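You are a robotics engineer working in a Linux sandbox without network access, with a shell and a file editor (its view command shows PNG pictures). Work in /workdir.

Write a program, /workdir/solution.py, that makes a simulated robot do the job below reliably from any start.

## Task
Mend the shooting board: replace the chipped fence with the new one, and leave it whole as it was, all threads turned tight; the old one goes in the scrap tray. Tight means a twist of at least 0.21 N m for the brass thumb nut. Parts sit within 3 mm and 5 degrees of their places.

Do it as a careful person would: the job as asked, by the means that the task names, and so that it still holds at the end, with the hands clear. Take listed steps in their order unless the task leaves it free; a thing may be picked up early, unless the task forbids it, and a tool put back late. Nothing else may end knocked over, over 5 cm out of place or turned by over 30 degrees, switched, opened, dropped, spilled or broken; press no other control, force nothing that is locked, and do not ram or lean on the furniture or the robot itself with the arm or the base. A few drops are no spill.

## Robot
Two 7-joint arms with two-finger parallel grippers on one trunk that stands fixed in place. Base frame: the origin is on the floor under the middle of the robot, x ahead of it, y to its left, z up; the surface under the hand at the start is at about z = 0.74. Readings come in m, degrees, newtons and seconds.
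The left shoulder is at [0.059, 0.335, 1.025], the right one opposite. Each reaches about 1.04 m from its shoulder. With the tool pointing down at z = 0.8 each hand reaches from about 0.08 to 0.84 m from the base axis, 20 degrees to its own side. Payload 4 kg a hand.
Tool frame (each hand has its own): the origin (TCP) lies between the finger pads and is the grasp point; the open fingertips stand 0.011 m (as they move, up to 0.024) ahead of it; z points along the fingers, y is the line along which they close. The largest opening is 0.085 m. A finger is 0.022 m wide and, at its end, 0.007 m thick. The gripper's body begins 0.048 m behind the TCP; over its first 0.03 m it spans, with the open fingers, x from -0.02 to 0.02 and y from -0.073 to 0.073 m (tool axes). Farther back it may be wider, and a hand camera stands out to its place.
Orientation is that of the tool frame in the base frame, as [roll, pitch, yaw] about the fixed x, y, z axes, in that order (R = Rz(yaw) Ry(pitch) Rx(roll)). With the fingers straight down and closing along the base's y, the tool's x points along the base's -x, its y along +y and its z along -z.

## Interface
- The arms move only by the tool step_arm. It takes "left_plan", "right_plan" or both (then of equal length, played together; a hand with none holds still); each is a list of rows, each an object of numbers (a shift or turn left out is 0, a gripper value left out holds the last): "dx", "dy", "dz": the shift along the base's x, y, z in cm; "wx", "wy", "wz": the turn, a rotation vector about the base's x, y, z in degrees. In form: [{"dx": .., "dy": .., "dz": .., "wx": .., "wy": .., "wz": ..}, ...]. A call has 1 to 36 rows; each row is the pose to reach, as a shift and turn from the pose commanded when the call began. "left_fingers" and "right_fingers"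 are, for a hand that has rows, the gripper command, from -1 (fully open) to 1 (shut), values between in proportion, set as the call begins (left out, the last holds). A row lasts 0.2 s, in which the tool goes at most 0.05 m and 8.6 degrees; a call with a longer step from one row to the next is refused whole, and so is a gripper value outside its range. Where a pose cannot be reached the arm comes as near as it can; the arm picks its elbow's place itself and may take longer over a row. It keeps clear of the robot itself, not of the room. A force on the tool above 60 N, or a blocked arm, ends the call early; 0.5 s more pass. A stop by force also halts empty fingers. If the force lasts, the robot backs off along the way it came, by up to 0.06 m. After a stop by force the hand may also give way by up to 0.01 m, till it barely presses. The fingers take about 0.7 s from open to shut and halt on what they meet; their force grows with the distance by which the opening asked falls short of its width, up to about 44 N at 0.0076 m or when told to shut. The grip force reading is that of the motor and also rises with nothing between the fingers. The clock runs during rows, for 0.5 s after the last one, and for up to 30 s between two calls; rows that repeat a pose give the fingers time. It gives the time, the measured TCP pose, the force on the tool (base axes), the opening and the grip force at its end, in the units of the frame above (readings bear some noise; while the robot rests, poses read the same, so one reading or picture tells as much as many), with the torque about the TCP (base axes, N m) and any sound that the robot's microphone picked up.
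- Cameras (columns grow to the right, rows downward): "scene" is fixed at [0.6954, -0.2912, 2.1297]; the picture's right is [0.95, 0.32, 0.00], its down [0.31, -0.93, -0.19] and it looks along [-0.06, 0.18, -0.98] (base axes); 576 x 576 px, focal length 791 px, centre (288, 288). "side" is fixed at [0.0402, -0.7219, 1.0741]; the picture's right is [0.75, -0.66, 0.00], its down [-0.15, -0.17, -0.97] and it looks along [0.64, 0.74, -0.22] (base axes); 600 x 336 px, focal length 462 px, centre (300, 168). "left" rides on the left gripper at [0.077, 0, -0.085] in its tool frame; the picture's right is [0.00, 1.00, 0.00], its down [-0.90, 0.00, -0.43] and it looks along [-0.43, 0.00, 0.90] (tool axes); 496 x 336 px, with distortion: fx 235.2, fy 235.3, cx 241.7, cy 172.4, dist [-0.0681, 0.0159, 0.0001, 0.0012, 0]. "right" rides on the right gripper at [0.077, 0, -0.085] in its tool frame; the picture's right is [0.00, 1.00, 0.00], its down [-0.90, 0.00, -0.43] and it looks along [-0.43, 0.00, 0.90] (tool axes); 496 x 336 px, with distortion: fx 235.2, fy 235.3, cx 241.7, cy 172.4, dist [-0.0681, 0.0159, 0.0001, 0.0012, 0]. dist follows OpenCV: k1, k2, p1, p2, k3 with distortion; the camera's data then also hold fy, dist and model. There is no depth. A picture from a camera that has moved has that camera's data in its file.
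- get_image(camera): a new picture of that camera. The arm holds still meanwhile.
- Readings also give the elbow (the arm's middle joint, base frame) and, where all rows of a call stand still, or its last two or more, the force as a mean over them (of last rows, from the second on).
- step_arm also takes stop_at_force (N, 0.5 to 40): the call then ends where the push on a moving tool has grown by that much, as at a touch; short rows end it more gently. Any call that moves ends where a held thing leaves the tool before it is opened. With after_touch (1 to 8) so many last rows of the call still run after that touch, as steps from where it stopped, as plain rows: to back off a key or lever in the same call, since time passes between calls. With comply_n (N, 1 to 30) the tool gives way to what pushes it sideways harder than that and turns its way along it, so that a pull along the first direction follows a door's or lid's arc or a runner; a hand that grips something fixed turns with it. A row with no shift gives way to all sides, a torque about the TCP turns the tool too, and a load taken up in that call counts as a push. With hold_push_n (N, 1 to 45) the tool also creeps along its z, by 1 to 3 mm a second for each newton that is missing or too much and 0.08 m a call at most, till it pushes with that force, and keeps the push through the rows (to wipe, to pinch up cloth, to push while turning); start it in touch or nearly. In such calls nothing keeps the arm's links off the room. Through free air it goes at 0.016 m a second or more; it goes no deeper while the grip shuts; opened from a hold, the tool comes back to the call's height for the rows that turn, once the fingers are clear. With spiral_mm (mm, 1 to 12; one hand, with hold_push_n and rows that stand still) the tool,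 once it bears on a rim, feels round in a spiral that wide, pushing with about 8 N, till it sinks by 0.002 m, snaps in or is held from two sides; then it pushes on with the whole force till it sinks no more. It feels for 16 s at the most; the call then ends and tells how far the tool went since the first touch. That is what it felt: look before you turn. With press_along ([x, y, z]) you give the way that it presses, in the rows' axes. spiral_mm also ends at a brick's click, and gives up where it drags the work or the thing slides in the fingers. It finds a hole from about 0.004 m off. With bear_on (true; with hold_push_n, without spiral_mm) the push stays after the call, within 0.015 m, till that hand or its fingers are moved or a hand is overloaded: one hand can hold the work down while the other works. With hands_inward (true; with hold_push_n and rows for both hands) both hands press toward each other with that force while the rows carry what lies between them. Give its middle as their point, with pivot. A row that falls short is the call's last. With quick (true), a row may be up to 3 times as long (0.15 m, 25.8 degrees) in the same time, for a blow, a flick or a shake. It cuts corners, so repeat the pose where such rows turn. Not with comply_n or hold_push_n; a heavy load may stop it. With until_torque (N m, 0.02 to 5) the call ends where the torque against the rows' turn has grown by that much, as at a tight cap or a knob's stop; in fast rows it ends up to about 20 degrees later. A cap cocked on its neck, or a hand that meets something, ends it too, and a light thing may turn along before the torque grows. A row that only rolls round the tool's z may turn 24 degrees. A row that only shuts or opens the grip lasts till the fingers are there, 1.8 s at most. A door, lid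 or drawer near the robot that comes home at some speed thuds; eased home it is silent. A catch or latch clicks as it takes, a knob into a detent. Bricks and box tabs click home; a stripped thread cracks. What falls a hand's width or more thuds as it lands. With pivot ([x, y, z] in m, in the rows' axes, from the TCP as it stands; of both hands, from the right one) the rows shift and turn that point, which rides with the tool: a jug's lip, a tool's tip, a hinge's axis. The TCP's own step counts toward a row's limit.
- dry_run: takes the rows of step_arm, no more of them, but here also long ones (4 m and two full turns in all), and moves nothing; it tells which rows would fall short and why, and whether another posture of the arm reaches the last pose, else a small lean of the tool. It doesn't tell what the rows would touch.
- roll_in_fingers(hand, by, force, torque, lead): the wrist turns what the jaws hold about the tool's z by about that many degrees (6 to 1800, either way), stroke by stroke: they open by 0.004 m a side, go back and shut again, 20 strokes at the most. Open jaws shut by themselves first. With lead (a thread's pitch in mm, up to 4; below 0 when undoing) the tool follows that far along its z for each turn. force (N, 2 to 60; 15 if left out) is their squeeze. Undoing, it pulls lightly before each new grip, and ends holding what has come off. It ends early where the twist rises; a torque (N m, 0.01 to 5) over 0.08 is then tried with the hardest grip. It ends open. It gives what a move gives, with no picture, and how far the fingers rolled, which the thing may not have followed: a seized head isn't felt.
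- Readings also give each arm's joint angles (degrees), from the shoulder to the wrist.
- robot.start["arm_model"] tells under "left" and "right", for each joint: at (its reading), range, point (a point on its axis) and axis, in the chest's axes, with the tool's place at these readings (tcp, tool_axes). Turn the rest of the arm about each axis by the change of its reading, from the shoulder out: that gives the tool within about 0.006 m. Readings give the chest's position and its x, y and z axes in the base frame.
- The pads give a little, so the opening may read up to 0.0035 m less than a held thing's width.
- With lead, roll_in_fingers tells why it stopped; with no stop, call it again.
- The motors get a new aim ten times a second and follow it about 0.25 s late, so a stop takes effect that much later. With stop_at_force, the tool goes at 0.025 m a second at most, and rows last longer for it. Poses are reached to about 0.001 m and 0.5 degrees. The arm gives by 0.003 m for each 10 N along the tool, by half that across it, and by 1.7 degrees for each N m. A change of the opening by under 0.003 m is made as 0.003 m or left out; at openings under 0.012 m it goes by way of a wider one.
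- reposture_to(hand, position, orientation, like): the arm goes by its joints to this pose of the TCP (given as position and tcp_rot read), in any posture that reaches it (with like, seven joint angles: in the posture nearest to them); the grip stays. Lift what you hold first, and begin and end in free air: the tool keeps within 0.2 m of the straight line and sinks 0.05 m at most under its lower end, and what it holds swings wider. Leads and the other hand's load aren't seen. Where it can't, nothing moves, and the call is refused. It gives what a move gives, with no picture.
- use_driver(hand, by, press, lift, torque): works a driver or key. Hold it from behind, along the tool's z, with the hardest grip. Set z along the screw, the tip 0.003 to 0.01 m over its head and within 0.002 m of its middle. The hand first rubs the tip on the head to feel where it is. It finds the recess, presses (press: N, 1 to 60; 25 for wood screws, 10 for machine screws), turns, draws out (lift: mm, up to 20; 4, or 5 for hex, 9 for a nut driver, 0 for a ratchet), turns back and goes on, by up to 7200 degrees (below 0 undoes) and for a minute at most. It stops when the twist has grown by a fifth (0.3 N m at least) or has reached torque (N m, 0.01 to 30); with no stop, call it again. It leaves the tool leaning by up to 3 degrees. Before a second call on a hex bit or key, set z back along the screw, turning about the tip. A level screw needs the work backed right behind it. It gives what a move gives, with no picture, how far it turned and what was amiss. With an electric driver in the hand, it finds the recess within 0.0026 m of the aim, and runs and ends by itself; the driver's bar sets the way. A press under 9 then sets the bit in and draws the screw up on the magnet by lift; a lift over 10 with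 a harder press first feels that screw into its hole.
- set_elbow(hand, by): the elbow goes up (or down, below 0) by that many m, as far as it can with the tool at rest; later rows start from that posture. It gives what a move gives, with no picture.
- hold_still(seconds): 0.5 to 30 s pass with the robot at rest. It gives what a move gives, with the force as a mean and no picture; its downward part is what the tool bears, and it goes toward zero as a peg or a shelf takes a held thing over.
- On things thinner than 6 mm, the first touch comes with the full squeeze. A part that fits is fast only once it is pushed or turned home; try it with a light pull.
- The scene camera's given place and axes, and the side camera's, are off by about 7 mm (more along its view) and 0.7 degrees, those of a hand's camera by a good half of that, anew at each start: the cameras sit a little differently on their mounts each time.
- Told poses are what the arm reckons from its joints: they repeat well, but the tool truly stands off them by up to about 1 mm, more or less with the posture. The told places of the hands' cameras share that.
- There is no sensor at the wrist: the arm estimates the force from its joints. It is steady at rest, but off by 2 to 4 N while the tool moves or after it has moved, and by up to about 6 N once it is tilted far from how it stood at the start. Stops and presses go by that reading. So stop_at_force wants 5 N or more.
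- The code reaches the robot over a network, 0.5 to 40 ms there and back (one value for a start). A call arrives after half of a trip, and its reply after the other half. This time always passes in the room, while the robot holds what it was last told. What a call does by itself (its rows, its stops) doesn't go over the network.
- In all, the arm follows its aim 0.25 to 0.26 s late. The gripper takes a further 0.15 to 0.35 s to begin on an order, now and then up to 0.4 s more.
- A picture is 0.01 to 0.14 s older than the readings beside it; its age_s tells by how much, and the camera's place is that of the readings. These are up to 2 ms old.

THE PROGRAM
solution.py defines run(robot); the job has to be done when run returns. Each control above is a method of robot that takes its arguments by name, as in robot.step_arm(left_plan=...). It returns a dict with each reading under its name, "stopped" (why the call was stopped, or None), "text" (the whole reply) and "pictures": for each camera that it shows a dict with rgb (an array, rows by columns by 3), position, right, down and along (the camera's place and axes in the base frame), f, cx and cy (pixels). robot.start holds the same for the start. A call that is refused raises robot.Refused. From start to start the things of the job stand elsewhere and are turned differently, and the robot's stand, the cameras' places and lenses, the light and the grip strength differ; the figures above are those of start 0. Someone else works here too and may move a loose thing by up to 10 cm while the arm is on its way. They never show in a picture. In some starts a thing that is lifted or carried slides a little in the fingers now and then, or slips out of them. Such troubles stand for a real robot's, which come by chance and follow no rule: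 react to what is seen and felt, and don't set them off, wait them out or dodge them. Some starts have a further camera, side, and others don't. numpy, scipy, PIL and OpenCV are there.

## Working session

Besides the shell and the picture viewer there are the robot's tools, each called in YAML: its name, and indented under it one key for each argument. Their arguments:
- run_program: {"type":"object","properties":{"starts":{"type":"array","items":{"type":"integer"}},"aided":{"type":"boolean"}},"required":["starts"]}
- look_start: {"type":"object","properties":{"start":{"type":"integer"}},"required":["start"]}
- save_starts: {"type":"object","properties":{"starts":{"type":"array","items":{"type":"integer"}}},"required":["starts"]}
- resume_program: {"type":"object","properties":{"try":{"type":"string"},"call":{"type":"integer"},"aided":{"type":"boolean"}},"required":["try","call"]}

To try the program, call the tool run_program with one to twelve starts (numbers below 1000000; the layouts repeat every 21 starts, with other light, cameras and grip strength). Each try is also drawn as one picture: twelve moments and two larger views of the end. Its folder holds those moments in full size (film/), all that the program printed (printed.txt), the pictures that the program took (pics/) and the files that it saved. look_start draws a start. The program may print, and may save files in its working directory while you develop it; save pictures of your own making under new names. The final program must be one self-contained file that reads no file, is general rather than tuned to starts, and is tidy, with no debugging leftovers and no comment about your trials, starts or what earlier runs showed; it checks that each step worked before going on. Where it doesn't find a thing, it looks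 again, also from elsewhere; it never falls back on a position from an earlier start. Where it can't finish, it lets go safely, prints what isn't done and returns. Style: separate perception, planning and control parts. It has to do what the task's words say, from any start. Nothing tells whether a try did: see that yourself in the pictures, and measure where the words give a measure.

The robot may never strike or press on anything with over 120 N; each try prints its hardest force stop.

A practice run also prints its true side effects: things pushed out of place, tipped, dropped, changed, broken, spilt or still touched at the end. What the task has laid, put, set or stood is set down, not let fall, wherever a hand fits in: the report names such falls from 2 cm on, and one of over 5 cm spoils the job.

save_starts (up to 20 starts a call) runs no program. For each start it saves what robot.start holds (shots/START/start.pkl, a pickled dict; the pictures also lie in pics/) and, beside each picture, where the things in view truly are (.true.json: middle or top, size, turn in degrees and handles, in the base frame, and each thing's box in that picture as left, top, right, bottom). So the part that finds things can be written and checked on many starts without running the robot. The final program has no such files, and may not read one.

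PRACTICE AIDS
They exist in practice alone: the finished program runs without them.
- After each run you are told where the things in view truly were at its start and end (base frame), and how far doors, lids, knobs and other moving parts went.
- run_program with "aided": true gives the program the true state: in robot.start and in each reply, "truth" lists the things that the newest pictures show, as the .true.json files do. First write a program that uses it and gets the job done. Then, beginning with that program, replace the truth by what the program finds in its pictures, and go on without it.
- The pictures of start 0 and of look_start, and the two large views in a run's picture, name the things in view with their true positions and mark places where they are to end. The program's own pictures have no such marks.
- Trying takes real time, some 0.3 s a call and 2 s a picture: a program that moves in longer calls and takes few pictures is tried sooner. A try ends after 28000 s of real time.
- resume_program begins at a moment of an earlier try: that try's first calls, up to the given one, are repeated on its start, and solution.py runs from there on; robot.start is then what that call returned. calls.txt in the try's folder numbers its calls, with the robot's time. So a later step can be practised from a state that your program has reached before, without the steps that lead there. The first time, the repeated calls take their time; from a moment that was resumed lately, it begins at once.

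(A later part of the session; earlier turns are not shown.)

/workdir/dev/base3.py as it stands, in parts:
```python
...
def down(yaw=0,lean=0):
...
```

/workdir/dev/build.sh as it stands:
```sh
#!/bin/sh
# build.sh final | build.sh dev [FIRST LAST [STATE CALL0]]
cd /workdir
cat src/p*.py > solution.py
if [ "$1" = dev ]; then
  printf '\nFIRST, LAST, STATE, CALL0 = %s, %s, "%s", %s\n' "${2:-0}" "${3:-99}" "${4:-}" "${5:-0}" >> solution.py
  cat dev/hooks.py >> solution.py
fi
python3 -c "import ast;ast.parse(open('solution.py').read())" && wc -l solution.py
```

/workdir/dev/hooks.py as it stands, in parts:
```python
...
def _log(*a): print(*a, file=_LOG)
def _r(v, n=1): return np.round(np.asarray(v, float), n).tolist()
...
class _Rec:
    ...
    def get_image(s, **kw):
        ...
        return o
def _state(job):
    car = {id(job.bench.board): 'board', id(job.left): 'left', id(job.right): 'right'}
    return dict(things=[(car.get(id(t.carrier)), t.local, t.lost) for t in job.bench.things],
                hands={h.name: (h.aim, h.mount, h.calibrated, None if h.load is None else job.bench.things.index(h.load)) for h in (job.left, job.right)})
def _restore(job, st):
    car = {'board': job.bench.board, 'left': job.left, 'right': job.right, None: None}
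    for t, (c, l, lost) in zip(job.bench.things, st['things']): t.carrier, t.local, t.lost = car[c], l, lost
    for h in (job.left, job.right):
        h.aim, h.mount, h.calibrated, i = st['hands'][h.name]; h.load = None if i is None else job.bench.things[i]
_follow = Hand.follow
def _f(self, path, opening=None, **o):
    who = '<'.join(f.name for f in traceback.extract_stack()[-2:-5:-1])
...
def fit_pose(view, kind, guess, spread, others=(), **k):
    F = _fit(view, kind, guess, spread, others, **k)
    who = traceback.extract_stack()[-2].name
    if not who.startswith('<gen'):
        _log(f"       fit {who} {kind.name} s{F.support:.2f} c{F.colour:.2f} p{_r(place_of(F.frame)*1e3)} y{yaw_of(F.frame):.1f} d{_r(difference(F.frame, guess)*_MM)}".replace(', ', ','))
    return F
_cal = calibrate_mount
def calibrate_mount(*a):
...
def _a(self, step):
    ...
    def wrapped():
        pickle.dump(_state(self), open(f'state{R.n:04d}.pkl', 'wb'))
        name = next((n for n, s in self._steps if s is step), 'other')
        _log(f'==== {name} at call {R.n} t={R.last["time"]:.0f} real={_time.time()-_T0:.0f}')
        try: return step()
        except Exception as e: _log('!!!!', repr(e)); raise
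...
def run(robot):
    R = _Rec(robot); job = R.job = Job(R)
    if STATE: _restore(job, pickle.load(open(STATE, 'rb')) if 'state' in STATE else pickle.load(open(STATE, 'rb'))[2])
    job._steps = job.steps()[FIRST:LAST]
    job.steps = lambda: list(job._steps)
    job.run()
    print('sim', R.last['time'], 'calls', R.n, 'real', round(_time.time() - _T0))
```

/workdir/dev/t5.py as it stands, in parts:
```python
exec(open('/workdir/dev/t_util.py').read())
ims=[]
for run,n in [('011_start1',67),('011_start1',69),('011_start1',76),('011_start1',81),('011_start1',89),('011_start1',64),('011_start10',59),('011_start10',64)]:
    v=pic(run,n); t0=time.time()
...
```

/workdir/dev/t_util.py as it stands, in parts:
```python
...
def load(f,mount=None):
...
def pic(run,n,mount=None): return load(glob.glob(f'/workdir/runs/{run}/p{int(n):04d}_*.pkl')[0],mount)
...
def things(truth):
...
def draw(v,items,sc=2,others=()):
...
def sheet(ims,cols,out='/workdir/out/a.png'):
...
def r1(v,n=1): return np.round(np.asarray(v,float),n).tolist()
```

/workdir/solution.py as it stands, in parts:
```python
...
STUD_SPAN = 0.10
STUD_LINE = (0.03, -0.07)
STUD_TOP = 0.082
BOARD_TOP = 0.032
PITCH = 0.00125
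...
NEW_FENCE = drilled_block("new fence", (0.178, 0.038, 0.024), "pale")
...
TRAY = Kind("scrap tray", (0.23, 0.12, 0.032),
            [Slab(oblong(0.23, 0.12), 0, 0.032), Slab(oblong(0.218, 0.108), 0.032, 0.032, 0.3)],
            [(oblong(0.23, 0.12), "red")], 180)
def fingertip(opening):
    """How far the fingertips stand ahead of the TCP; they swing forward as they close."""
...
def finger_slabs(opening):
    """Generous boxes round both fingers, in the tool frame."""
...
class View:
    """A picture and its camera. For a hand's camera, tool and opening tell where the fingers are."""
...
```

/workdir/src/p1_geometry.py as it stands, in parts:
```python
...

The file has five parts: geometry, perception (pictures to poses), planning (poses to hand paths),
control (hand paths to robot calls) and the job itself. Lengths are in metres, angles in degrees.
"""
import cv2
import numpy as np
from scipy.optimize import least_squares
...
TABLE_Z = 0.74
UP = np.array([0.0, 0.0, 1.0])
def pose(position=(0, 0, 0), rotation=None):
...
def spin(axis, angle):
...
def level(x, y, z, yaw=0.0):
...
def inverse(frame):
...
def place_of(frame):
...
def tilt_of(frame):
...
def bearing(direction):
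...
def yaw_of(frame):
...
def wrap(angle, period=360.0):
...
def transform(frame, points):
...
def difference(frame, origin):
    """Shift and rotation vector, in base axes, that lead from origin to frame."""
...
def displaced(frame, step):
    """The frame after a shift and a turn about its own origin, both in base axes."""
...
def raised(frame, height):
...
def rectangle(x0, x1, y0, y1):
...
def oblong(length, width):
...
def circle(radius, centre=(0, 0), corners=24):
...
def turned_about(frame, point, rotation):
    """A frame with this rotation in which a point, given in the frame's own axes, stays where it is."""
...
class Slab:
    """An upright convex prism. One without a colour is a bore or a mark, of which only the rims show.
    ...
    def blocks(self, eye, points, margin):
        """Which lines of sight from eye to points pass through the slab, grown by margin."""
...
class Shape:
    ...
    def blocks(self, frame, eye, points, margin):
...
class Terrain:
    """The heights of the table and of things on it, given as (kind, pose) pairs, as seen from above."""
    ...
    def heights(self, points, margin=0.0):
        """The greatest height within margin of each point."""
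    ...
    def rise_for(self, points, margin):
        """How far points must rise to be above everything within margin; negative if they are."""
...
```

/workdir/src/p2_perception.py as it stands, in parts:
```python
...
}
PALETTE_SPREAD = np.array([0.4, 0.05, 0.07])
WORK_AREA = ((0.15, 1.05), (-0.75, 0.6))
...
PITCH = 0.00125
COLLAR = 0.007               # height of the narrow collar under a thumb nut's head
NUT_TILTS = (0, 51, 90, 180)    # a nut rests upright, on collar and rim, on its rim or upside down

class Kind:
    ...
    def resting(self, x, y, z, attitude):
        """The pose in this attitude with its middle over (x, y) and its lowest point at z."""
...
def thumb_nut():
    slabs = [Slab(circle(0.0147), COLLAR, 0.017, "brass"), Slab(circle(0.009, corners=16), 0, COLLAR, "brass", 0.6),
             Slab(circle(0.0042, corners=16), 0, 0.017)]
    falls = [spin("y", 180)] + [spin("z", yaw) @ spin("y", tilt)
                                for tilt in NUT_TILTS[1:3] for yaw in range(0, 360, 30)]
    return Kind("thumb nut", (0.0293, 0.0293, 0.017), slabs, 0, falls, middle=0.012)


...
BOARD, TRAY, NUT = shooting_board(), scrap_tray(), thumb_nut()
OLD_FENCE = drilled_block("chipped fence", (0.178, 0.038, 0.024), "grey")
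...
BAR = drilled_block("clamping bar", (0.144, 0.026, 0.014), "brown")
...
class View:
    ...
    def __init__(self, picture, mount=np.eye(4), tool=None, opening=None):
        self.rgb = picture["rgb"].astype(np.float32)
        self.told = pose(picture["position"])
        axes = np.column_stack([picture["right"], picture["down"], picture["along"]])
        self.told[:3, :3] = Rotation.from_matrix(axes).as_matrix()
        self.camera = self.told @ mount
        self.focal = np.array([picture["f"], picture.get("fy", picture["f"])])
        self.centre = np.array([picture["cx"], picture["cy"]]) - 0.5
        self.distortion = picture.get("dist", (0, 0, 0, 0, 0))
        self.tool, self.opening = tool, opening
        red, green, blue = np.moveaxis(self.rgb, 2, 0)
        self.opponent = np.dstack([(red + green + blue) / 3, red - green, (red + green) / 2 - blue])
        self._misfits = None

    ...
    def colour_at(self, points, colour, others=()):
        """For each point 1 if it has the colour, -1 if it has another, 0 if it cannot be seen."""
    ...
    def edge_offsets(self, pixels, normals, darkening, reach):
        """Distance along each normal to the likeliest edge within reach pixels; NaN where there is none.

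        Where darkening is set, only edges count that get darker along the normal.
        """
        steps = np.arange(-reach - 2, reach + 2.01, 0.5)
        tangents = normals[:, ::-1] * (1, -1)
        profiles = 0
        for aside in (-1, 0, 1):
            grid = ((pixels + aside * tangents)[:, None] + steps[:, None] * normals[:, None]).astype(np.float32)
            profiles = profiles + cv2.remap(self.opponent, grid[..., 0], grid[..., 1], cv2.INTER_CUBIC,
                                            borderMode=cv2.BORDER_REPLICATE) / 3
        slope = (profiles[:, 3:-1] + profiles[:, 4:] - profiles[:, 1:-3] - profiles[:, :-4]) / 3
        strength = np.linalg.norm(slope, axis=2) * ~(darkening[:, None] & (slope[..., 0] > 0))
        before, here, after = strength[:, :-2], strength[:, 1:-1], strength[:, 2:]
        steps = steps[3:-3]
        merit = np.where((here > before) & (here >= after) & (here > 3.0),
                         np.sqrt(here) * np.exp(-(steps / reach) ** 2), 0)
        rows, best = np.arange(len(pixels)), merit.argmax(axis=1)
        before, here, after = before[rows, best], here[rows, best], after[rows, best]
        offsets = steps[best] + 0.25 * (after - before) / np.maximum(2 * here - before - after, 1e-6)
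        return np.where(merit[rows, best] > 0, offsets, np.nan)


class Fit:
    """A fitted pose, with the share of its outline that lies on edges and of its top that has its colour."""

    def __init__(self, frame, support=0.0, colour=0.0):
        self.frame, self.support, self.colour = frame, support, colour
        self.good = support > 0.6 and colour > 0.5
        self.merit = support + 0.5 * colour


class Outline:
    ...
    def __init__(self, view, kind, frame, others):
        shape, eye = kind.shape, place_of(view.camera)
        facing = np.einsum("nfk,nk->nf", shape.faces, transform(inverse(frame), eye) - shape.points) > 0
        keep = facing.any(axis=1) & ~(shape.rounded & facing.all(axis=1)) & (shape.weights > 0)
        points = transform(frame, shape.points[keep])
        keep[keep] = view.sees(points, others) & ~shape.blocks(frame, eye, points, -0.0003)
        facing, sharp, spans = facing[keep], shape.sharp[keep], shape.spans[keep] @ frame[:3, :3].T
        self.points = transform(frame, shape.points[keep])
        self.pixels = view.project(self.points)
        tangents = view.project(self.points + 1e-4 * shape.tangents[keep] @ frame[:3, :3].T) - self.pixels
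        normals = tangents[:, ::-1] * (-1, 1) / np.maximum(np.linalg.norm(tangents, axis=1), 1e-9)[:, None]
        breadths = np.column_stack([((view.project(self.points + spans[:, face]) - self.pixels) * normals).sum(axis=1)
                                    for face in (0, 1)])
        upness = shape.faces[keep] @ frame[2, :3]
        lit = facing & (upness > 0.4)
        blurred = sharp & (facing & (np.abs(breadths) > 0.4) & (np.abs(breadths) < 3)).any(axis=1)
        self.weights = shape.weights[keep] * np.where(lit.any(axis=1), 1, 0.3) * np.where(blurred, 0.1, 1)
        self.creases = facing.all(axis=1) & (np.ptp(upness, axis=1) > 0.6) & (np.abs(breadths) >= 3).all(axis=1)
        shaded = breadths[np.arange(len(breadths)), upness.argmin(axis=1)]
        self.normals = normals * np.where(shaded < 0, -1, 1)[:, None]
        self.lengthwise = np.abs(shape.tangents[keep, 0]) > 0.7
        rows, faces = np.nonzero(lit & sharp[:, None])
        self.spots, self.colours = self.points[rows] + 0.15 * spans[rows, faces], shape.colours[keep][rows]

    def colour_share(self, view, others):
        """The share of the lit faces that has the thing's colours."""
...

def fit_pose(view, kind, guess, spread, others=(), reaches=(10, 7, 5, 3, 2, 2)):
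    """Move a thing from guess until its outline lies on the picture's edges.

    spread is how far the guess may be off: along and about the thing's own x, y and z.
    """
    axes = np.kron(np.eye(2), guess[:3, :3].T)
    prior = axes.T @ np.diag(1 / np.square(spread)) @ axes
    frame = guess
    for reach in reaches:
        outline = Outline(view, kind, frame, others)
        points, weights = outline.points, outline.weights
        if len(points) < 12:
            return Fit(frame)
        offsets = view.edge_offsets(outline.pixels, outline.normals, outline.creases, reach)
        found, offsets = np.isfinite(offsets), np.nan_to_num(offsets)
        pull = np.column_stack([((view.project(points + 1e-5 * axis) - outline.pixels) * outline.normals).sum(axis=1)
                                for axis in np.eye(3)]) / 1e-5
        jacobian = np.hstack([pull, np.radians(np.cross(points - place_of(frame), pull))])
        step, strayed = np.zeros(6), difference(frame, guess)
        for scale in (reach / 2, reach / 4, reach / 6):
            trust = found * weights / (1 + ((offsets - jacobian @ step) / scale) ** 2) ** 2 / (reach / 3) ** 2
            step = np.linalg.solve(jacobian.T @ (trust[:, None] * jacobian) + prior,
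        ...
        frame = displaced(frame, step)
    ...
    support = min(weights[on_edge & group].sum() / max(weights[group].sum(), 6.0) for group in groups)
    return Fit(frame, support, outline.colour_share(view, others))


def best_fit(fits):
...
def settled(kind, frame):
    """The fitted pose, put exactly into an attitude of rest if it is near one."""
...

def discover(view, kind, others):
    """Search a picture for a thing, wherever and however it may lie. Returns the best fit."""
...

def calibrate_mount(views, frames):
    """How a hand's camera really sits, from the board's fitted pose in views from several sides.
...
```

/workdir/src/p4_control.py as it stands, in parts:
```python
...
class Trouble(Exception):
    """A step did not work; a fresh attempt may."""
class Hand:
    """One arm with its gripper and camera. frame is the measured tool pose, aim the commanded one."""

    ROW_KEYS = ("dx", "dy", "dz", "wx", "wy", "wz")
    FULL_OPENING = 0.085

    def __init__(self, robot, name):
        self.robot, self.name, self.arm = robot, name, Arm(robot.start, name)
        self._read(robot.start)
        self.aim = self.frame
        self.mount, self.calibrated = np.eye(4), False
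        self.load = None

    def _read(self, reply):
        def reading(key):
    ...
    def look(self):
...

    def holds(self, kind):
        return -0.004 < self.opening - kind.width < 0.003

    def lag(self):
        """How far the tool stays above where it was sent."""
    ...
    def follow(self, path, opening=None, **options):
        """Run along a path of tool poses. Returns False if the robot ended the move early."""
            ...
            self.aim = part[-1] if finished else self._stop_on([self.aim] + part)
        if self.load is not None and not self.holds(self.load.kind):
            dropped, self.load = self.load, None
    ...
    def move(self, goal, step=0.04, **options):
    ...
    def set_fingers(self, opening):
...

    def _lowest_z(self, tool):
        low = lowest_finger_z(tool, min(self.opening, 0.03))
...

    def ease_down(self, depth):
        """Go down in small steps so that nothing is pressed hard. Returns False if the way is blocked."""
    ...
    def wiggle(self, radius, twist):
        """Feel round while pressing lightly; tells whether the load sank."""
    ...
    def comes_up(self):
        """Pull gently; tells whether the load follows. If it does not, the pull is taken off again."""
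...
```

```bash
cd /workdir && python3 - <<'EOF'
s=open('src/p2_perception.py').read()
def rep(a,b,n=1):
    global s
    assert s.count(a)>=1,a
    s=s.replace(a,b)
rep("COLLAR = 0.007 ","COLLAR = 0.006 ")
rep("(0, 51, 90, 180)","(0, 46, 90, 180)")
rep("middle=0.012","middle=0.0115")
rep("circle(0.0042, corners=16)","circle(0.00435, corners=16)")
rep("np.moveaxis(self.rgb, 2, 0)","np.moveaxis((self.rgb / 255) ** GAMMA, 2, 0)    # blur moves no edge in linear light")
rep("PALETTE_SPREAD =","GAMMA = 2.2\nPALETTE_SPREAD =")
rep('''        strength = np.linalg.norm(slope, axis=2) * ~(darkening[:, None] & (slope[..., 0] > 0))
''','''        to_grey_levels = 255 / GAMMA * np.maximum(profiles[..., 0].mean(axis=1), 0.005) ** (1 / GAMMA - 1)
        strength = np.linalg.norm(slope, axis=2) * to_grey_levels[:, None]
        strength[darkening[:, None] & (slope[..., 0] > 0)] = 0
''')
rep('''    """A fitted pose, with the share of its outline that lies on edges and of its top that has its colour."""

    def __init__(self, frame, support=0.0, colour=0.0):
        self.frame, self.support, self.colour = frame, support, colour
        self.good = support > 0.6 and colour > 0.5
        self.merit = support + 0.5 * colour
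''','''    """A fitted pose, with the shares of its outline that lies on edges, of its lit faces that have the
    thing's colour and of its surroundings that have it too."""

    def __init__(self, frame, support=0.0, colour=0.0, spill=0.0):
        self.frame, self.support, self.colour, self.spill = frame, support, colour, spill
        self.good = support > 0.6 and colour > 0.5
        self.merit = support + 0.5 * (colour - spill)
''')
a=s.index("        rows, faces = np.nonzero(lit & sharp[:, None])"); b=s.index("def fit_pose(")
s=s[:a]+'''        self._kind, self._frame, self._keep, self._lit = kind, frame, keep, lit & sharp[:, None]

    def colour_shares(self, view, others):
        """The shares of the lit faces and of the background next to them that have the thing's colours."""
        shape, frame, eye = self._kind.shape, self._frame, place_of(view.camera)
        rows, faces = np.nonzero(self._lit)
        index = np.flatnonzero(self._keep)[rows]
        inside = transform(frame, shape.points[index] + 0.15 * shape.spans[index, faces])
        beside = transform(frame, shape.points[index] + 0.004 * shape.faces[index, 1 - faces])
        free = ~shape.blocks(frame, eye, eye + 2 * (beside - eye), 0.002)
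        shares = []
        for spots, colours in ((inside, shape.colours[index]), (beside[free], shape.colours[index][free])):
            votes = np.concatenate([[]] + [view.colour_at(spots[colours == colour], colour, others)
                                           for colour in set(colours)])
            shares.append((votes > 0).sum() / max((votes != 0).sum(), 4))
        return shares


'''+s[b:]
rep("outline.colour_share(view, others))","*outline.colour_shares(view, others))")
rep('''def discover(view''','''def grounded(kind, frame, eye, terrain):
    """The fitted pose, slid along the line of sight onto what bears the thing if that is near."""
    rise = terrain.rise_for(transform(frame, kind.shape.points), -0.002)
    sight = transform(frame, kind.middle) - eye
    return displaced(frame, sight * rise / sight[2]) if abs(rise) < 0.004 else frame


def discover(view''')
open('src/p2_perception.py','w').write(s)
EOF
python3 dev/t5.py
cat > dev/t7.py <<'EOF'
exec(open('/workdir/dev/t_util.py').read())
for run,ns in (('011_start1',(12,14,16)),('011_start10',(5,7,9))):
    views=[pic(run,n,np.eye(4)) for n in ns]
    tr=[f for k,f in things(views[0].truth) if k is BOARD][0]; b=tr
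    O=[(k,f) for k,f in things(views[0].truth) if k in (OLD_FENCE,BAR,NUT)]
    for it in range(3):
        fits=[best_fit(fit_pose(v,BOARD,displaced(b,d),(0.008,0.008,0.005,0.8,0.8,3),O) for d in np.array([(0,0,0),(.007,.007,0),(-.007,.007,0),(.007,-.007,0),(-.007,-.007,0)])) for v in views]
        m,b,mis=calibrate_mount(views,[f.frame for f in fits])
        for v in views: v.camera=v.told@m
        print([round(f.support,2) for f in fits],r1(difference(m,np.eye(4))*np.repeat([1e3,1],3),2),r1(difference(b,tr)*np.repeat([1e3,1],3),2),round(mis,1))
sheet([draw(v,[(BOARD,f.frame)],1.5,O) if not setattr(v,'camera',v.camera) else 0 for v,f in zip(views,fits)],2)
EOF
python3 dev/t7.py
```

```text
67 0.88 1.0 [475.9, -82.1, 744.9] 18 [0.477, -0.083, 0.748] 180 1.3
69 0.86 1.0 [478.8, -82.2, 748.8] 180 [0.477, -0.083, 0.748] 180 1.0
76 0.57 0.94 [465.7, -92.3, 755.4] 89 [0.477, -0.084, 0.771] 180 1.1
81 0.9 1.0 [495.3, -104.3, 748.9] 180 [0.494, -0.105, 0.748] 180 1.4
89 0.87 1.0 [495.3, -104.5, 749.0] 180 [0.494, -0.105, 0.748] 180 1.5
64 0.79 0.94 [528.2, -176.0, 751.8] 47 [0.622, -0.135, 0.855] 0 2.0
59 0.47 0.95 [423.0, -0.3, 755.5] 96 [0.451, 0.03, 0.793] 1 1.1
64 0.94 1.0 [451.7, 30.1, 749.0] 1 [0.45, 0.031, 0.748] 0 0.7
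[np.float64(1.0), np.float64(0.96), np.float64(0.98)] [-3.81, 1.52, 5.45, -0.24, 0.09, 0.02] [0.54, 1.43, 0.0, 0.0, 0.0, 0.5] 1.9
[np.float64(1.0), np.float64(0.96), np.float64(0.97)] [-3.27, 1.34, 5.82, -0.29, -0.0, -0.0] [0.6, 1.69, 0.0, 0.0, 0.0, 0.5] 0.6
[np.float64(1.0), np.float64(0.96), np.float64(0.97)] [-3.3, 1.35, 5.76, -0.29, 0.0, -0.0] [0.59, 1.65, 0.0, 0.0, 0.0, 0.5] 0.6
[np.float64(1.0), np.float64(0.97), np.float64(0.97)] [-1.59, 2.64, -3.14, 0.29, -0.27, -0.13] [1.67, -0.72, 0.0, 0.0, 0.0, -0.23] 0.9
[np.float64(1.0), np.float64(0.97), np.float64(0.97)] [-2.05, 2.77, -3.59, 0.32, -0.2, -0.07] [1.64, -0.98, 0.0, 0.0, 0.0, -0.27] 1.5
[np.float64(1.0), np.float64(0.97), np.float64(0.97)] [-1.43, 2.77, -3.14, 0.32, -0.3, -0.14] [1.65, -0.72, 0.0, 0.0, 0.0, -0.22] 1.1
```

View /workdir/out/a.png

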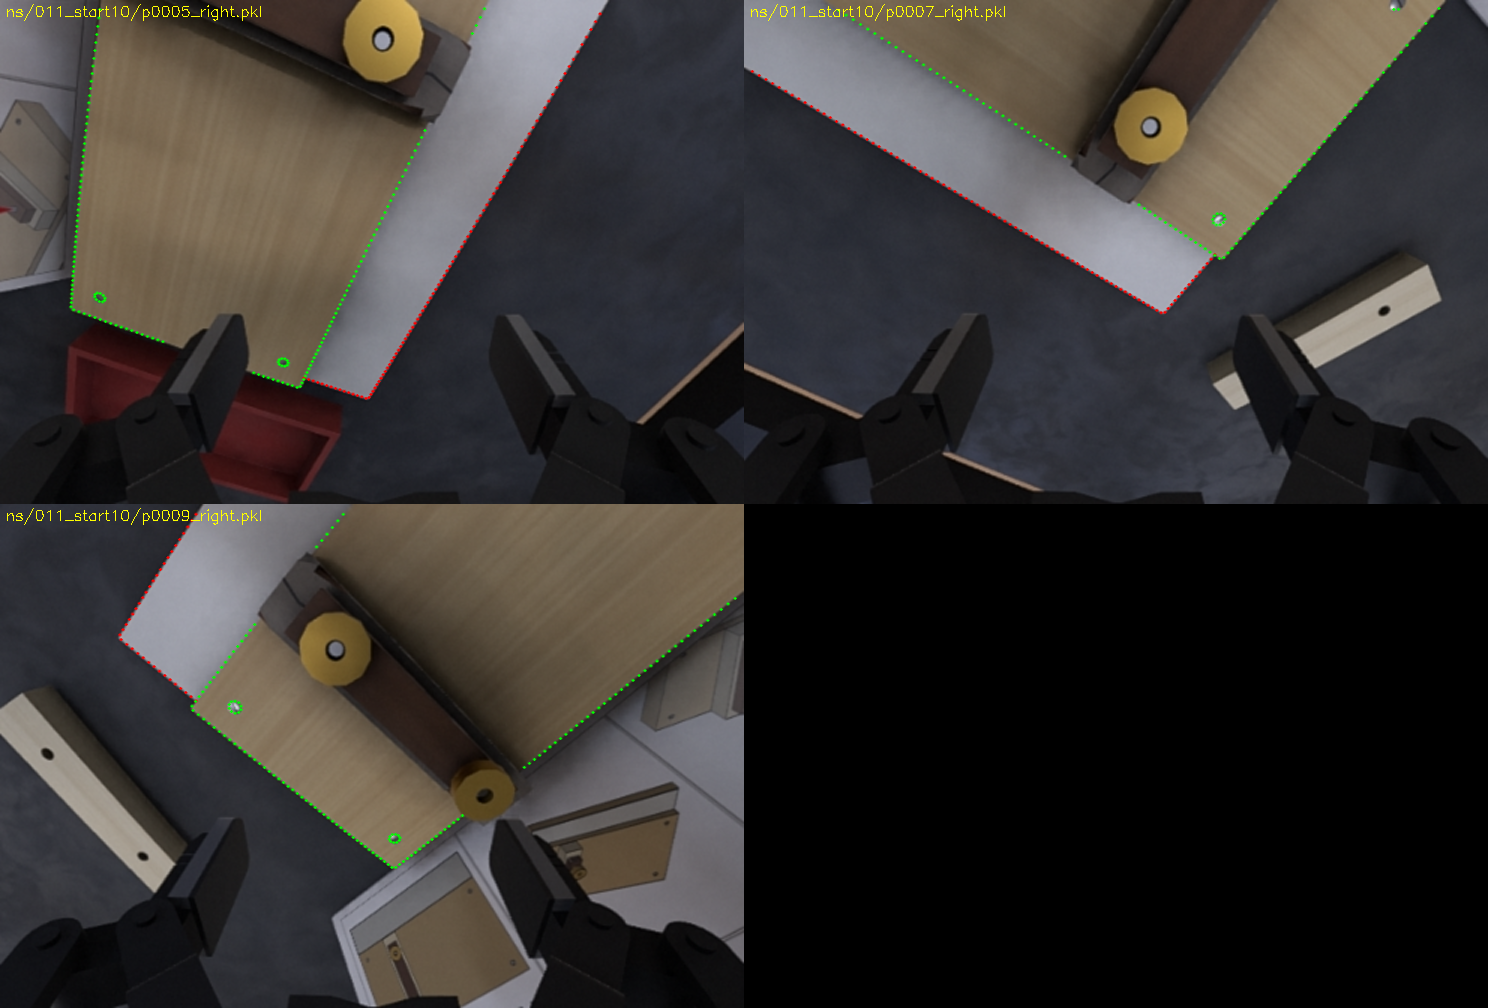

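```bash
cd /workdir && cat > src/p3_planning.py <<'EOF'


# ======================================================================================================
# Planning
# ======================================================================================================
# A hand's heading is the direction of its camera side. It is kept near the direction away from the
# shoulder, where the last joint has room both ways. Leaning tips the fingers toward the heading, which
# brings the wrist back within reach. A grip is the tool's pose in the frame of what it holds.

CLEAR_Z = TABLE_Z + 0.107    # nothing on the board stands higher
GRIP_DEPTH = 0.016           # from the TCP to the middle of what the pads touch
LEANS = (0, 8, 15, 25, -20, 40, 55, 68)


def tool_pose(point, heading, lean=0.0):
    """The tool pointing down with its grip at point."""
    return level(*point, heading) @ spin("y", -lean) @ spin("x", 180) @ pose((0, 0, -GRIP_DEPTH))


def heading_of(tool):
    return bearing(tool[:, 1]) + 90


def tool_round(point, heading, lean, width, sink=0.009):
    """The tool pose with the pads on both sides of a point and their lowest corner sink below it."""
    reach = (fingertip(width) - GRIP_DEPTH) * np.cos(np.radians(lean)) + 0.011 * np.sin(np.radians(abs(lean)))
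    return tool_pose(point + UP * (reach - sink), heading, lean)


@functools.lru_cache(maxsize=None)
def _hand_points(millimetres):
    body = [Slab(oblong(0.04, 0.146), -0.078, -0.048), Slab(oblong(0.08, 0.1), -0.14, -0.078),
            Slab(oblong(0.1, 0.1), -0.3, -0.14), Slab(rectangle(0.04, 0.1, -0.045, 0.045), -0.11, -0.07)]
    grids = []
    for slabs, spacing in ((finger_slabs(millimetres / 1000), 0.008), (body[:1], 0.01), (body[1:], 0.025)):
        for slab in slabs:
            ticks = [np.linspace(low, high, int(np.ceil((high - low) / spacing)) + 1)
                     for low, high in zip(slab.corners.min(axis=0), slab.corners.max(axis=0))]
            grids.append(np.stack(np.meshgrid(*ticks), axis=-1).reshape(-1, 3))
    return np.vstack(grids)


def hand_points(*openings):
    """Points that fill the fingers at these openings, the gripper's body and its camera, in the tool frame."""
    return np.vstack([_hand_points(round(opening * 1000)) for opening in openings])


class Arm:
    """What one arm can reach."""

    def __init__(self, start, name):
        model = start["arm_model"][name]
        chest = pose(start["chest position"])
        chest[:3, :3] = np.array(start["chest axes"]).T
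        self.shoulder, elbow, wrist = transform(chest, model["point"])[[1, 3, 5]]
        self.span = np.linalg.norm(elbow - self.shoulder) + np.linalg.norm(wrist - elbow) - 0.02
        self.wrist_to_tcp = np.linalg.norm(transform(chest, model["tcp"]) - wrist)
        self.roll_sign = -np.sign(np.dot(model["axis"][6], model["tool_axes"][2]))

    def reaches(self, tool):
        wrist = transform(tool, (0, 0, -self.wrist_to_tcp))
        return wrist[0] > 0.15 and 0.3 < np.linalg.norm(wrist - self.shoulder) <= self.span

    def can_work(self, tool):
        """Whether the arm can come down to this pose with room to spare in its last joint."""
        return abs(self.twist(tool)) < 155 and self.reaches(tool) and self.reaches(raised(tool, 0.06))

    def azimuth(self, frame):
        return bearing(place_of(frame) - self.shoulder)

    def twist(self, tool):
        """How far the hand is turned from the direction away from the shoulder."""
        return wrap(heading_of(tool) - self.azimuth(tool))

    def handiest(self, kind, frame, grip):
        """Of the poses in which a thing looks the same as at frame, the one that twists the wrist least."""
        twist = self.twist(frame @ grip)
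        period = kind.period or (0 if abs(frame[2, 2]) > 0.99 else 360)
        turn = spin("z", (wrap(twist, period) if period else 0.0) - twist)
        return turned_about(frame, kind.middle, turn @ pose(-place_of(frame)) @ frame)

    def viewpoint(self, kind, frame, distance):
        """A tool pose that points at a thing from this distance, or from as near as the arm gets."""
        azimuth = self.azimuth(frame)
        along = azimuth + wrap(yaw_of(frame) - azimuth, 180) if kind.period else azimuth
        stances = [(along, lean, 0) for lean in (0, 8, 15, 25)] + [(azimuth, lean, 0) for lean in (15, 25, 40)]
        stances += [(azimuth, 55, farther) for farther in (0, 0.05, 0.1, 0.2)]
        tools = (tool_pose(transform(frame, kind.middle), heading, lean) @ pose((0, 0, -distance - farther))
                 for heading, lean, farther in stances)
        return next((tool for tool in tools if self.reaches(tool)), None)

    def strokes_for(self, frame):
        """The lean and grip for turning a nut at this pose, and how far the hand can swing either way."""
        for lean in (0, 15, 25):
            grip = tool_round(NUT.middle, 0, lean, NUT.width)
            middle = self.handiest(NUT, frame, grip)
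            swings = [swing for swing in range(45, 121, 5)
                      if self.reaches(raised(middle, 0.01) @ spin("z", swing) @ grip)]
            if swings and self.reaches(raised(middle, 0.04) @ grip):
                return lean, grip, max(swings)
        return None


def has_room(arm, tool, width, terrain, margin=0.002):
    """Whether a hand that holds something this wide can be at this pose and let go there."""
    return arm.can_work(tool) and terrain.rise_for(transform(tool, hand_points(width + 0.01)), margin) < 0.002


def tool_to_place(arm, kind, frame, grip, width, terrain):
    """A tool pose that sets a held thing down at this pose or at one that looks the same; None if there is none."""
    tools = (place @ grip for place in (arm.handiest(kind, frame, grip), frame))
    return next((tool for tool in tools if has_room(arm, tool, width, terrain)), None)


class Grasp:
    """A way to take a thing: the tool's pose and lean, the opening before and after, and the grip it gives."""

    def __init__(self, tool, lean, opening, width, frame):
        self.tool, self.lean, self.opening, self.width = tool, lean, opening, width
        self.grip = inverse(frame) @ tool


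def sides_to_grip(arm, kind, frame):
    """Headings with which the fingers close on a thing's sides, each with its pose and width once squeezed."""
    if kind is NUT and abs(frame[2, 2]) > 0.99:
        tilt = spin("y", 0 if frame[2, 2] > 0 else 180)
        return [(heading, turned_about(frame, kind.middle, spin("z", heading) @ tilt), kind.width)
                for heading in arm.azimuth(frame) + np.arange(-120, 121, 30)]
    heading, width = bearing(frame[:, 2]), kind.width
    if kind is not NUT:
        heading, pitch, roll = Rotation.from_matrix(frame[:3, :3]).as_euler("ZYX", degrees=True)
        roll = round(roll / 90) * 90
        frame = turned_about(frame, kind.middle, spin("z", heading) @ spin("y", pitch) @ spin("x", roll))
        width = kind.height if roll % 180 else kind.width
    return [(heading, frame, width), (heading + 180, frame, width)]


def grasps(arm, kind, frame, terrain):
    """The ways in which a thing can be taken where it lies, handiest first."""
    options = itertools.product(sides_to_grip(arm, kind, frame),
                                (0, 0.02, -0.02, 0.045, -0.045)[:1 if kind is NUT else 5],
                                LEANS if kind is NUT else LEANS[:-1],
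                                ((0.009, 0.018, 0), (0.009, 0.008, 2), (0.001, 0.012, 3)))

    def awkwardness(option):
        (heading, _, _), shift, lean, (_, _, cramp) = option
        return abs(wrap(heading - arm.azimuth(frame))) / 70 + abs(shift) / 0.015 + abs(lean) / 20 + cramp

    for (heading, squeezed, width), shift, lean, (sink, slack, _) in sorted(options, key=awkwardness):
        tool = tool_round(transform(squeezed, kind.middle + (shift, 0, 0)), heading, lean, width, sink)
        if arm.can_work(tool):
            opening = np.ptp(transform(frame, kind.shape.corners) @ tool[:3, 1]) + slack
            rise = max(0.0, terrain.rise_for(transform(tool, hand_points(opening, width)), 0.0015) + 0.0025)
            if rise <= sink:
                yield Grasp(raised(tool, rise), lean, opening, width, squeezed)


def better_attitudes(kind, frame):
    """Attitudes in which to set a thing down, best first, so that it is no worse off than at frame.

    A nut comes upright by quarter turns. A block on its side is leant over until it falls flat.
    """
    if kind is NUT:
        return [spin("y", tilt) for tilt in (0, 90, 180) if tilt < tilt_of(frame) + 50]
    return [spin("x", roll) for roll in (0, 50, -50)]


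def free_spots(kind, terrain, board, wish):
    """Level poses on the deck or on the table before it, nearest to a point first, with room around them."""
    offsets = np.mgrid[-30:31, -40:41].reshape(2, -1).T * 0.015
    footing = np.column_stack([oblong(max(0.8 * kind.length, 0.05), 0.05), np.zeros(4)])
    for x, y in wish[:2] + offsets[np.argsort(np.linalg.norm(offsets, axis=1))]:
        z = terrain.heights([(x, y)])[0]
        spot = level(x, y, z, yaw_of(board))
        if 0.29 < x - kind.length / 2 and x + kind.length / 2 < board[0, 3] + 0.13 and abs(y) < 0.55 \
                and min(z - TABLE_Z, abs(z - TABLE_Z - BOARD_TOP)) < 0.003 \
                and terrain.heights(transform(spot, footing)).min() > z - 0.002 \
                and terrain.rise_for(transform(spot, kind.shape.points), 0.02) < 0.002:
            yield spot


def turning_spots(arm, terrain, spots):
    """Those spots, each with a heading, at which the hand can lean far enough to give a nut a quarter turn."""
    for spot in spots:
        for twist in (60, 90, 30, -60):
            station = level(*place_of(spot), arm.azimuth(spot) + twist)
            if all(has_room(arm, station @ tool_round(UP * 0.014, 0, lean, NUT.width), 0.045, terrain, 0.02)
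                   for lean in (-20, 70, 25)):
                yield station
                break


def drag_for(arm, kind, frame, terrain):
    """A tool pose with the shut fingers on a thing's top, and a shift that takes it to where it can be gripped."""
    top = np.append(transform(frame, kind.middle)[:2], transform(frame, kind.shape.corners)[:, 2].max())
    headings = [heading for heading, _, _ in sides_to_grip(arm, kind, frame)] + [arm.azimuth(frame)]
    tools = (tool_round(top, heading, lean, 0, 0) for lean in (0, 15, 25, 40, 55) for heading in headings)
    tool = next((tool for tool in tools if has_room(arm, tool, -0.01, terrain, 0.001)), None)
    for distance, angle in itertools.product((0.04, 0.08), range(0, 360, 30)) if tool is not None else ():
        shift = spin("z", arm.azimuth(frame) + 180 + angle)[:3, 0] * distance
        way = [displaced(frame, shift * share) for share in (0.2, 0.6, 1)]
        if all(abs(terrain.rise_for(transform(place, kind.shape.points), -0.002)) < 0.004 for place in way) \
                and all(any(grasps(arm, kind, place, terrain)) for place in way[1:]):
            return tool, shift
    return None


def straight_path(start, goal, step=0.04, turn_step=8.0, swing=None):
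    """Tool poses along a line; swing is the change of heading where the short way round is not meant."""
    if swing is None:
        swing = wrap(heading_of(goal) - heading_of(start))
    rest = difference(displaced(goal, [0, 0, 0, 0, 0, -swing]), start)
    rows = int(np.ceil(max(np.linalg.norm(rest[:3]) / step,
                           (abs(swing) + np.linalg.norm(rest[3:])) / turn_step, 1)))
    return [displaced(displaced(start, rest * share), [0, 0, 0, 0, 0, swing * share])
            for share in np.arange(1, rows + 1) / rows]


def arched_path(stations, needs, sag):
    """Tool poses that follow stations, rising in steps to the heights that these need and sinking after them.

    With sag they go no higher than needed; without, no lower than the stations either.
    """
    needs = np.minimum(np.maximum.accumulate(needs), np.maximum.accumulate(needs[::-1])[::-1])
    path = [stations[0]]
    for before, after, need in zip(stations, stations[1:], np.maximum(needs[:-1], needs[1:])):
        corner, end = (raised(tool, need - tool[2, 3]) if sag or need > tool[2, 3] else tool
                       for tool in (before, after))
        if abs(corner[2, 3] - path[-1][2, 3]) > 0.005:
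            path += straight_path(path[-1], corner, 0.02)
        path.append(end)
    return path[1:]


def screw_path(start, centre, angle, rise=0.0, turn_step=8.0):
    """Tool poses that turn by angle about the upright through centre, rising evenly."""
    rows = max(1, int(np.ceil(abs(angle) / turn_step)))
    return [level(centre[0], centre[1], rise * share, angle * share) @ pose((-centre[0], -centre[1], 0)) @ start
            for share in np.arange(1, rows + 1) / rows]


def wiggle_path(start, radius, twist, rows=24):
    """Small widening circles and twists at one height, to find a hole by feel."""
    path = []
    for row in range(1, rows + 1):
        size, phase = min(1.0, row / (0.6 * rows)), 2 * np.pi * row
        path.append(displaced(start, size * np.array([radius * np.cos(phase / 6.5), radius * np.sin(phase / 6.5),
                                                      0, 0, 0, twist * np.sin(phase / 10)])))
    return path + [start, start]
EOF
python3 - <<'EOF'
s=open('/workdir/src/p1_geometry.py').read()
s=s.replace('import cv2\n','import functools\nimport itertools\n\nimport cv2\n')
open('/workdir/src/p1_geometry.py','w').write(s)
s=open('/workdir/src/p4_control.py').read()
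def rep(a,b):
    global s
    assert a in s,a
    s=s.replace(a,b)
rep('''    """One arm with its gripper and camera. frame is the measured tool pose, aim the commanded one."""
''','''    """One arm with its gripper and camera. frame is the measured tool pose, aim the commanded one.

    surroundings(thing) gives the terrain without that thing.
    """
''')
rep('''    def __init__(self, robot, name):
        self.robot, self.name, self.arm = robot, name, Arm(robot.start, name)
''','''    def __init__(self, robot, name, surroundings):
        self.robot, self.name, self.surroundings = robot, name, surroundings
        self.arm = Arm(robot.start, name)
''')
rep("        self.load = None\n\n    def _read","        self.load, self.width = None, 0.0\n\n    def _read")
rep('''    def holds(self, kind):
        return -0.004 < self.opening - kind.width < 0.003

''','''    def holds(self):
        return -0.004 < self.opening - self.width < 0.003

''')
rep("not self.holds(self.load.kind)","not self.holds()")
a=s.index("    def _lowest_z(self, tool):"); b=s.index("    def ease_down(")
s=s[:a]+'''    def back_off(self, distance):
        self.move(self.aim @ pose((0, 0, -distance)), step=0.015)

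    def _clearing(self, opening=None):
        """A function that tells how far a tool pose must rise for the hand and its load to pass over things."""
        terrain, points = self.surroundings(self.load), hand_points(self.opening, opening or self.opening)
        margin = 0.02
        if self.load is not None:
            points, margin = np.vstack([points, transform(self.load.local, self.load.kind.shape.points)]), 0.014
        return lambda tool: terrain.rise_for(transform(tool, points), margin) + margin

    def above(self, tool, opening=None):
        """The tool pose, raised if need be so that the hand and its load are clear of everything."""
        return raised(tool, max(0.0, self._clearing(opening)(tool)))

    def travel(self, goal, opening=None):
        """Go as near above goal as is clear, over everything between, turning the way the last joint allows.

        A load is carried low, so that it cannot fall far; the empty hand goes high on all but short ways.
        """
        by_joint = self.arm.azimuth(self.aim) + self.arm.roll_sign * self.roll
        heading = by_joint + wrap(heading_of(self.aim) - by_joint)
        swing = self.arm.azimuth(goal) + self.arm.twist(goal) - heading
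        rise_for, goal, loaded = self._clearing(opening), self.above(goal, opening), self.load is not None
        stations = [self.aim] + straight_path(self.aim, goal, 0.02 if loaded else 0.04, swing=swing)
        needs = np.array([tool[2, 3] + rise_for(tool) for tool in stations])
        if not loaded and np.linalg.norm(difference(goal, self.aim)[:2]) > 0.05:
            needs = np.maximum(needs, CLEAR_Z + fingertip(0))
        path = arched_path(stations, needs, sag=loaded)
        if not self.follow(path + straight_path(path[-1], goal, 0.02), opening):
            raise Trouble(f"the {self.name} hand was stopped on its way")
        if np.linalg.norm(difference(self.frame, goal)[:3]) > 0.008:
            self.aim = self.frame
            raise Trouble(f"the {self.name} hand did not get to where it was sent")

    def grip(self, width):
        """Close the fingers; tells whether something this wide is between them."""
        self.width = width
        self.set_fingers(0.0)
        return self.holds()

    def release(self):
        """Open the fingers a little; what they held then lies where it is."""
        if self.load is not None:
            self.load.put_at(self.load.frame)
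            self.load = None
        self.set_fingers(self.width + 0.011)

'''+s[b:]
open('/workdir/src/p4_control.py','w').write(s)
EOF
cat > src/p5_job.py <<'EOF'


# ======================================================================================================
# The job
# ======================================================================================================

THREAD_TURN = 2160.0    # from a tight nut to one that lies loose on its stud's tip
TIGHT_TWIST = 0.30      # N m, as read; well above the 0.21 asked for
ATTEMPTS = 8


class Thing:
    """A thing and where it is believed to be: on the table, or carried by the board or by a hand."""

    def __init__(self, kind, seat=None):
        self.kind, self.seat = kind, seat
        self.carrier, self.local, self.lost, self.fitted = None, None, True, False

    @property
    def frame(self):
        return self.local if self.carrier is None else self.carrier.frame @ self.local

    def put_at(self, frame, carrier=None):
        self.carrier, self.lost, self.fitted = carrier, False, False
        self.local = frame if carrier is None else inverse(carrier.frame) @ frame

    def lose(self):
        self.put_at(self.frame)
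        self.lost = True


class Bench:
    """The things of the job, and the looking that keeps track of them."""

    LOOKOUTS = ((0.52, -0.05), (0.50, -0.33), (0.33, -0.10), (0.48, 0.20), (0.33, -0.38), (0.60, -0.20), (0.33, 0.20))

    def __init__(self, robot):
        self.robot = robot
        x, y = STUD_LINE
        bar_z = BOARD_TOP + OLD_FENCE.height
        self.board, self.tray = Thing(BOARD), Thing(TRAY)
        self.old, self.new = Thing(OLD_FENCE, pose((x, y, BOARD_TOP))), Thing(NEW_FENCE, pose((x, y, BOARD_TOP)))
        self.bar = Thing(BAR, pose((x, y, bar_z)))
        self.nuts = [Thing(NUT, pose((x + side * STUD_SPAN / 2, y, bar_z + BAR.height))) for side in (-1, 1)]
        self.things = [self.board, self.tray, self.old, self.new, self.bar, *self.nuts]
        for part in (self.old, self.bar, *self.nuts):
            self.seat(part)

    def seat(self, part, height=0.0):
        part.carrier, part.local, part.lost, part.fitted = self.board, raised(part.seat, height), False, True

    def lay(self, thing, frame):
        """Note that a thing lies at this pose; on the board, it goes along with that."""
        if thing.seat is None:
            thing.put_at(level(*frame[:2, 3], TABLE_Z, yaw_of(frame)))
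        else:
            x, y, _ = transform(inverse(self.board.frame), place_of(frame))
            thing.put_at(frame, self.board if abs(x) < BOARD.length / 2 and abs(y) < BOARD.width / 2 else None)

    def others(self, thing):
        """Everything else whose place is known, as (kind, pose) pairs."""
        return [(other.kind, other.frame) for other in self.things if other is not thing and not other.lost
                and not (other.carrier is self.board and self.board.lost)]

    def terrain(self, without=None):
        return Terrain(self.others(without))

    def is_in_the_way(self, part):
        """Whether a part lies where the fence, or the fingers that hold it, must go."""
        x, y, _ = transform(inverse(self.board.frame @ self.new.seat) @ part.frame, part.kind.shape.points).T
        return ((np.abs(x) < NEW_FENCE.length / 2 + 0.01) & (np.abs(y) < 0.036)).any()

    def see_board(self, view):
        """Bring the board's pose up to date; tells whether it is where it was."""
        self.lay(self.board, self.board.frame)
        fit = fit_pose(view, BOARD, self.board.frame, (0.004, 0.004, 0.001, 0.25, 0.25, 2), self.others(self.board))
        if fit.good:
            self.board.put_at(fit.frame)
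        return fit.good

    def see_lying(self, view, thing):
        """Bring the pose of a loose thing up to date; tells whether it is in the picture."""
        kind, others = thing.kind, self.others(thing)
        fit = fit_pose(view, kind, thing.frame, (0.004, 0.004, 0.003, 0.5, 0.5, 2), others)
        if fit.support < 0.85 or fit.colour < 0.7:
            fit = best_fit([fit, discover(view, kind, others)])
        if fit.good:
            self.lay(thing, grounded(kind, settled(kind, fit.frame), place_of(view.camera), Terrain(others)))
        return fit.good

    def see_load(self, view, hand):
        """Measure how the held thing lies in the fingers, where it may have slid or tipped; tells whether it could."""
        part = hand.load
        fit = fit_pose(view, part.kind, part.frame, (0.002, 0.002, 0.0007, 0.4, 0.7, 1), reaches=(6, 4, 3, 2, 2))
        if fit.support < 0.85:
            guesses = [part.frame @ pose((x, 0, z)) @ spin("y", pitch)
                       for x in (0, -0.008, 0.008) for z in (0, -0.005) for pitch in (0, -10, 10, -25, 25)]
            slid = best_fit(fit_pose(view, part.kind, guess, (0.006, 0.002, 0.004, 0.5, 6, 1)) for guess in guesses)
            fit = slid if slid.support > fit.support + 0.08 else fit
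        if fit.good:
            part.put_at(fit.frame, hand)
        return fit.good

    def search(self, hand, thing, not_at=()):
        """Look for a thing from above the table, from one place after another."""
        thing.lost = True
        for view in self._overviews(hand, thing):
            fit = discover(view, thing.kind, self.others(thing))
            if fit.support > 0.68 and fit.colour > 0.65 and fit.spill < 0.5 \
                    and all(np.linalg.norm(fit.frame[:2, 3] - frame[:2, 3]) > 0.03 for frame in not_at):
                self.lay(thing, settled(thing.kind, fit.frame))
                return
        raise Trouble(f"the {thing.kind.name} is nowhere to be seen")

    def _overviews(self, hand, thing):
        tools = [tool_pose((x, y, TABLE_Z + 0.33), 0, 25) for x, y in self.LOOKOUTS]
        if thing.local is not None:
            x, y = thing.frame[:2, 3]
            tools.sort(key=lambda tool: np.hypot(tool[0, 3] + 0.08 - x, tool[1, 3] - y))
            if thing.seat is not None:
                tools.insert(0, hand.arm.viewpoint(NUT, level(x, y, TABLE_Z + 0.04), 0.16))
        for tool in tools:
            if tool is not None and hand.arm.reaches(tool):
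                hand.travel(tool, None if hand.load else hand.FULL_OPENING)
                yield hand.look()
        yield View(self.robot.get_image(camera="scene")["pictures"]["scene"])


class Handler:
    """What one hand does with the things on the bench."""

    def __init__(self, robot, name, bench):
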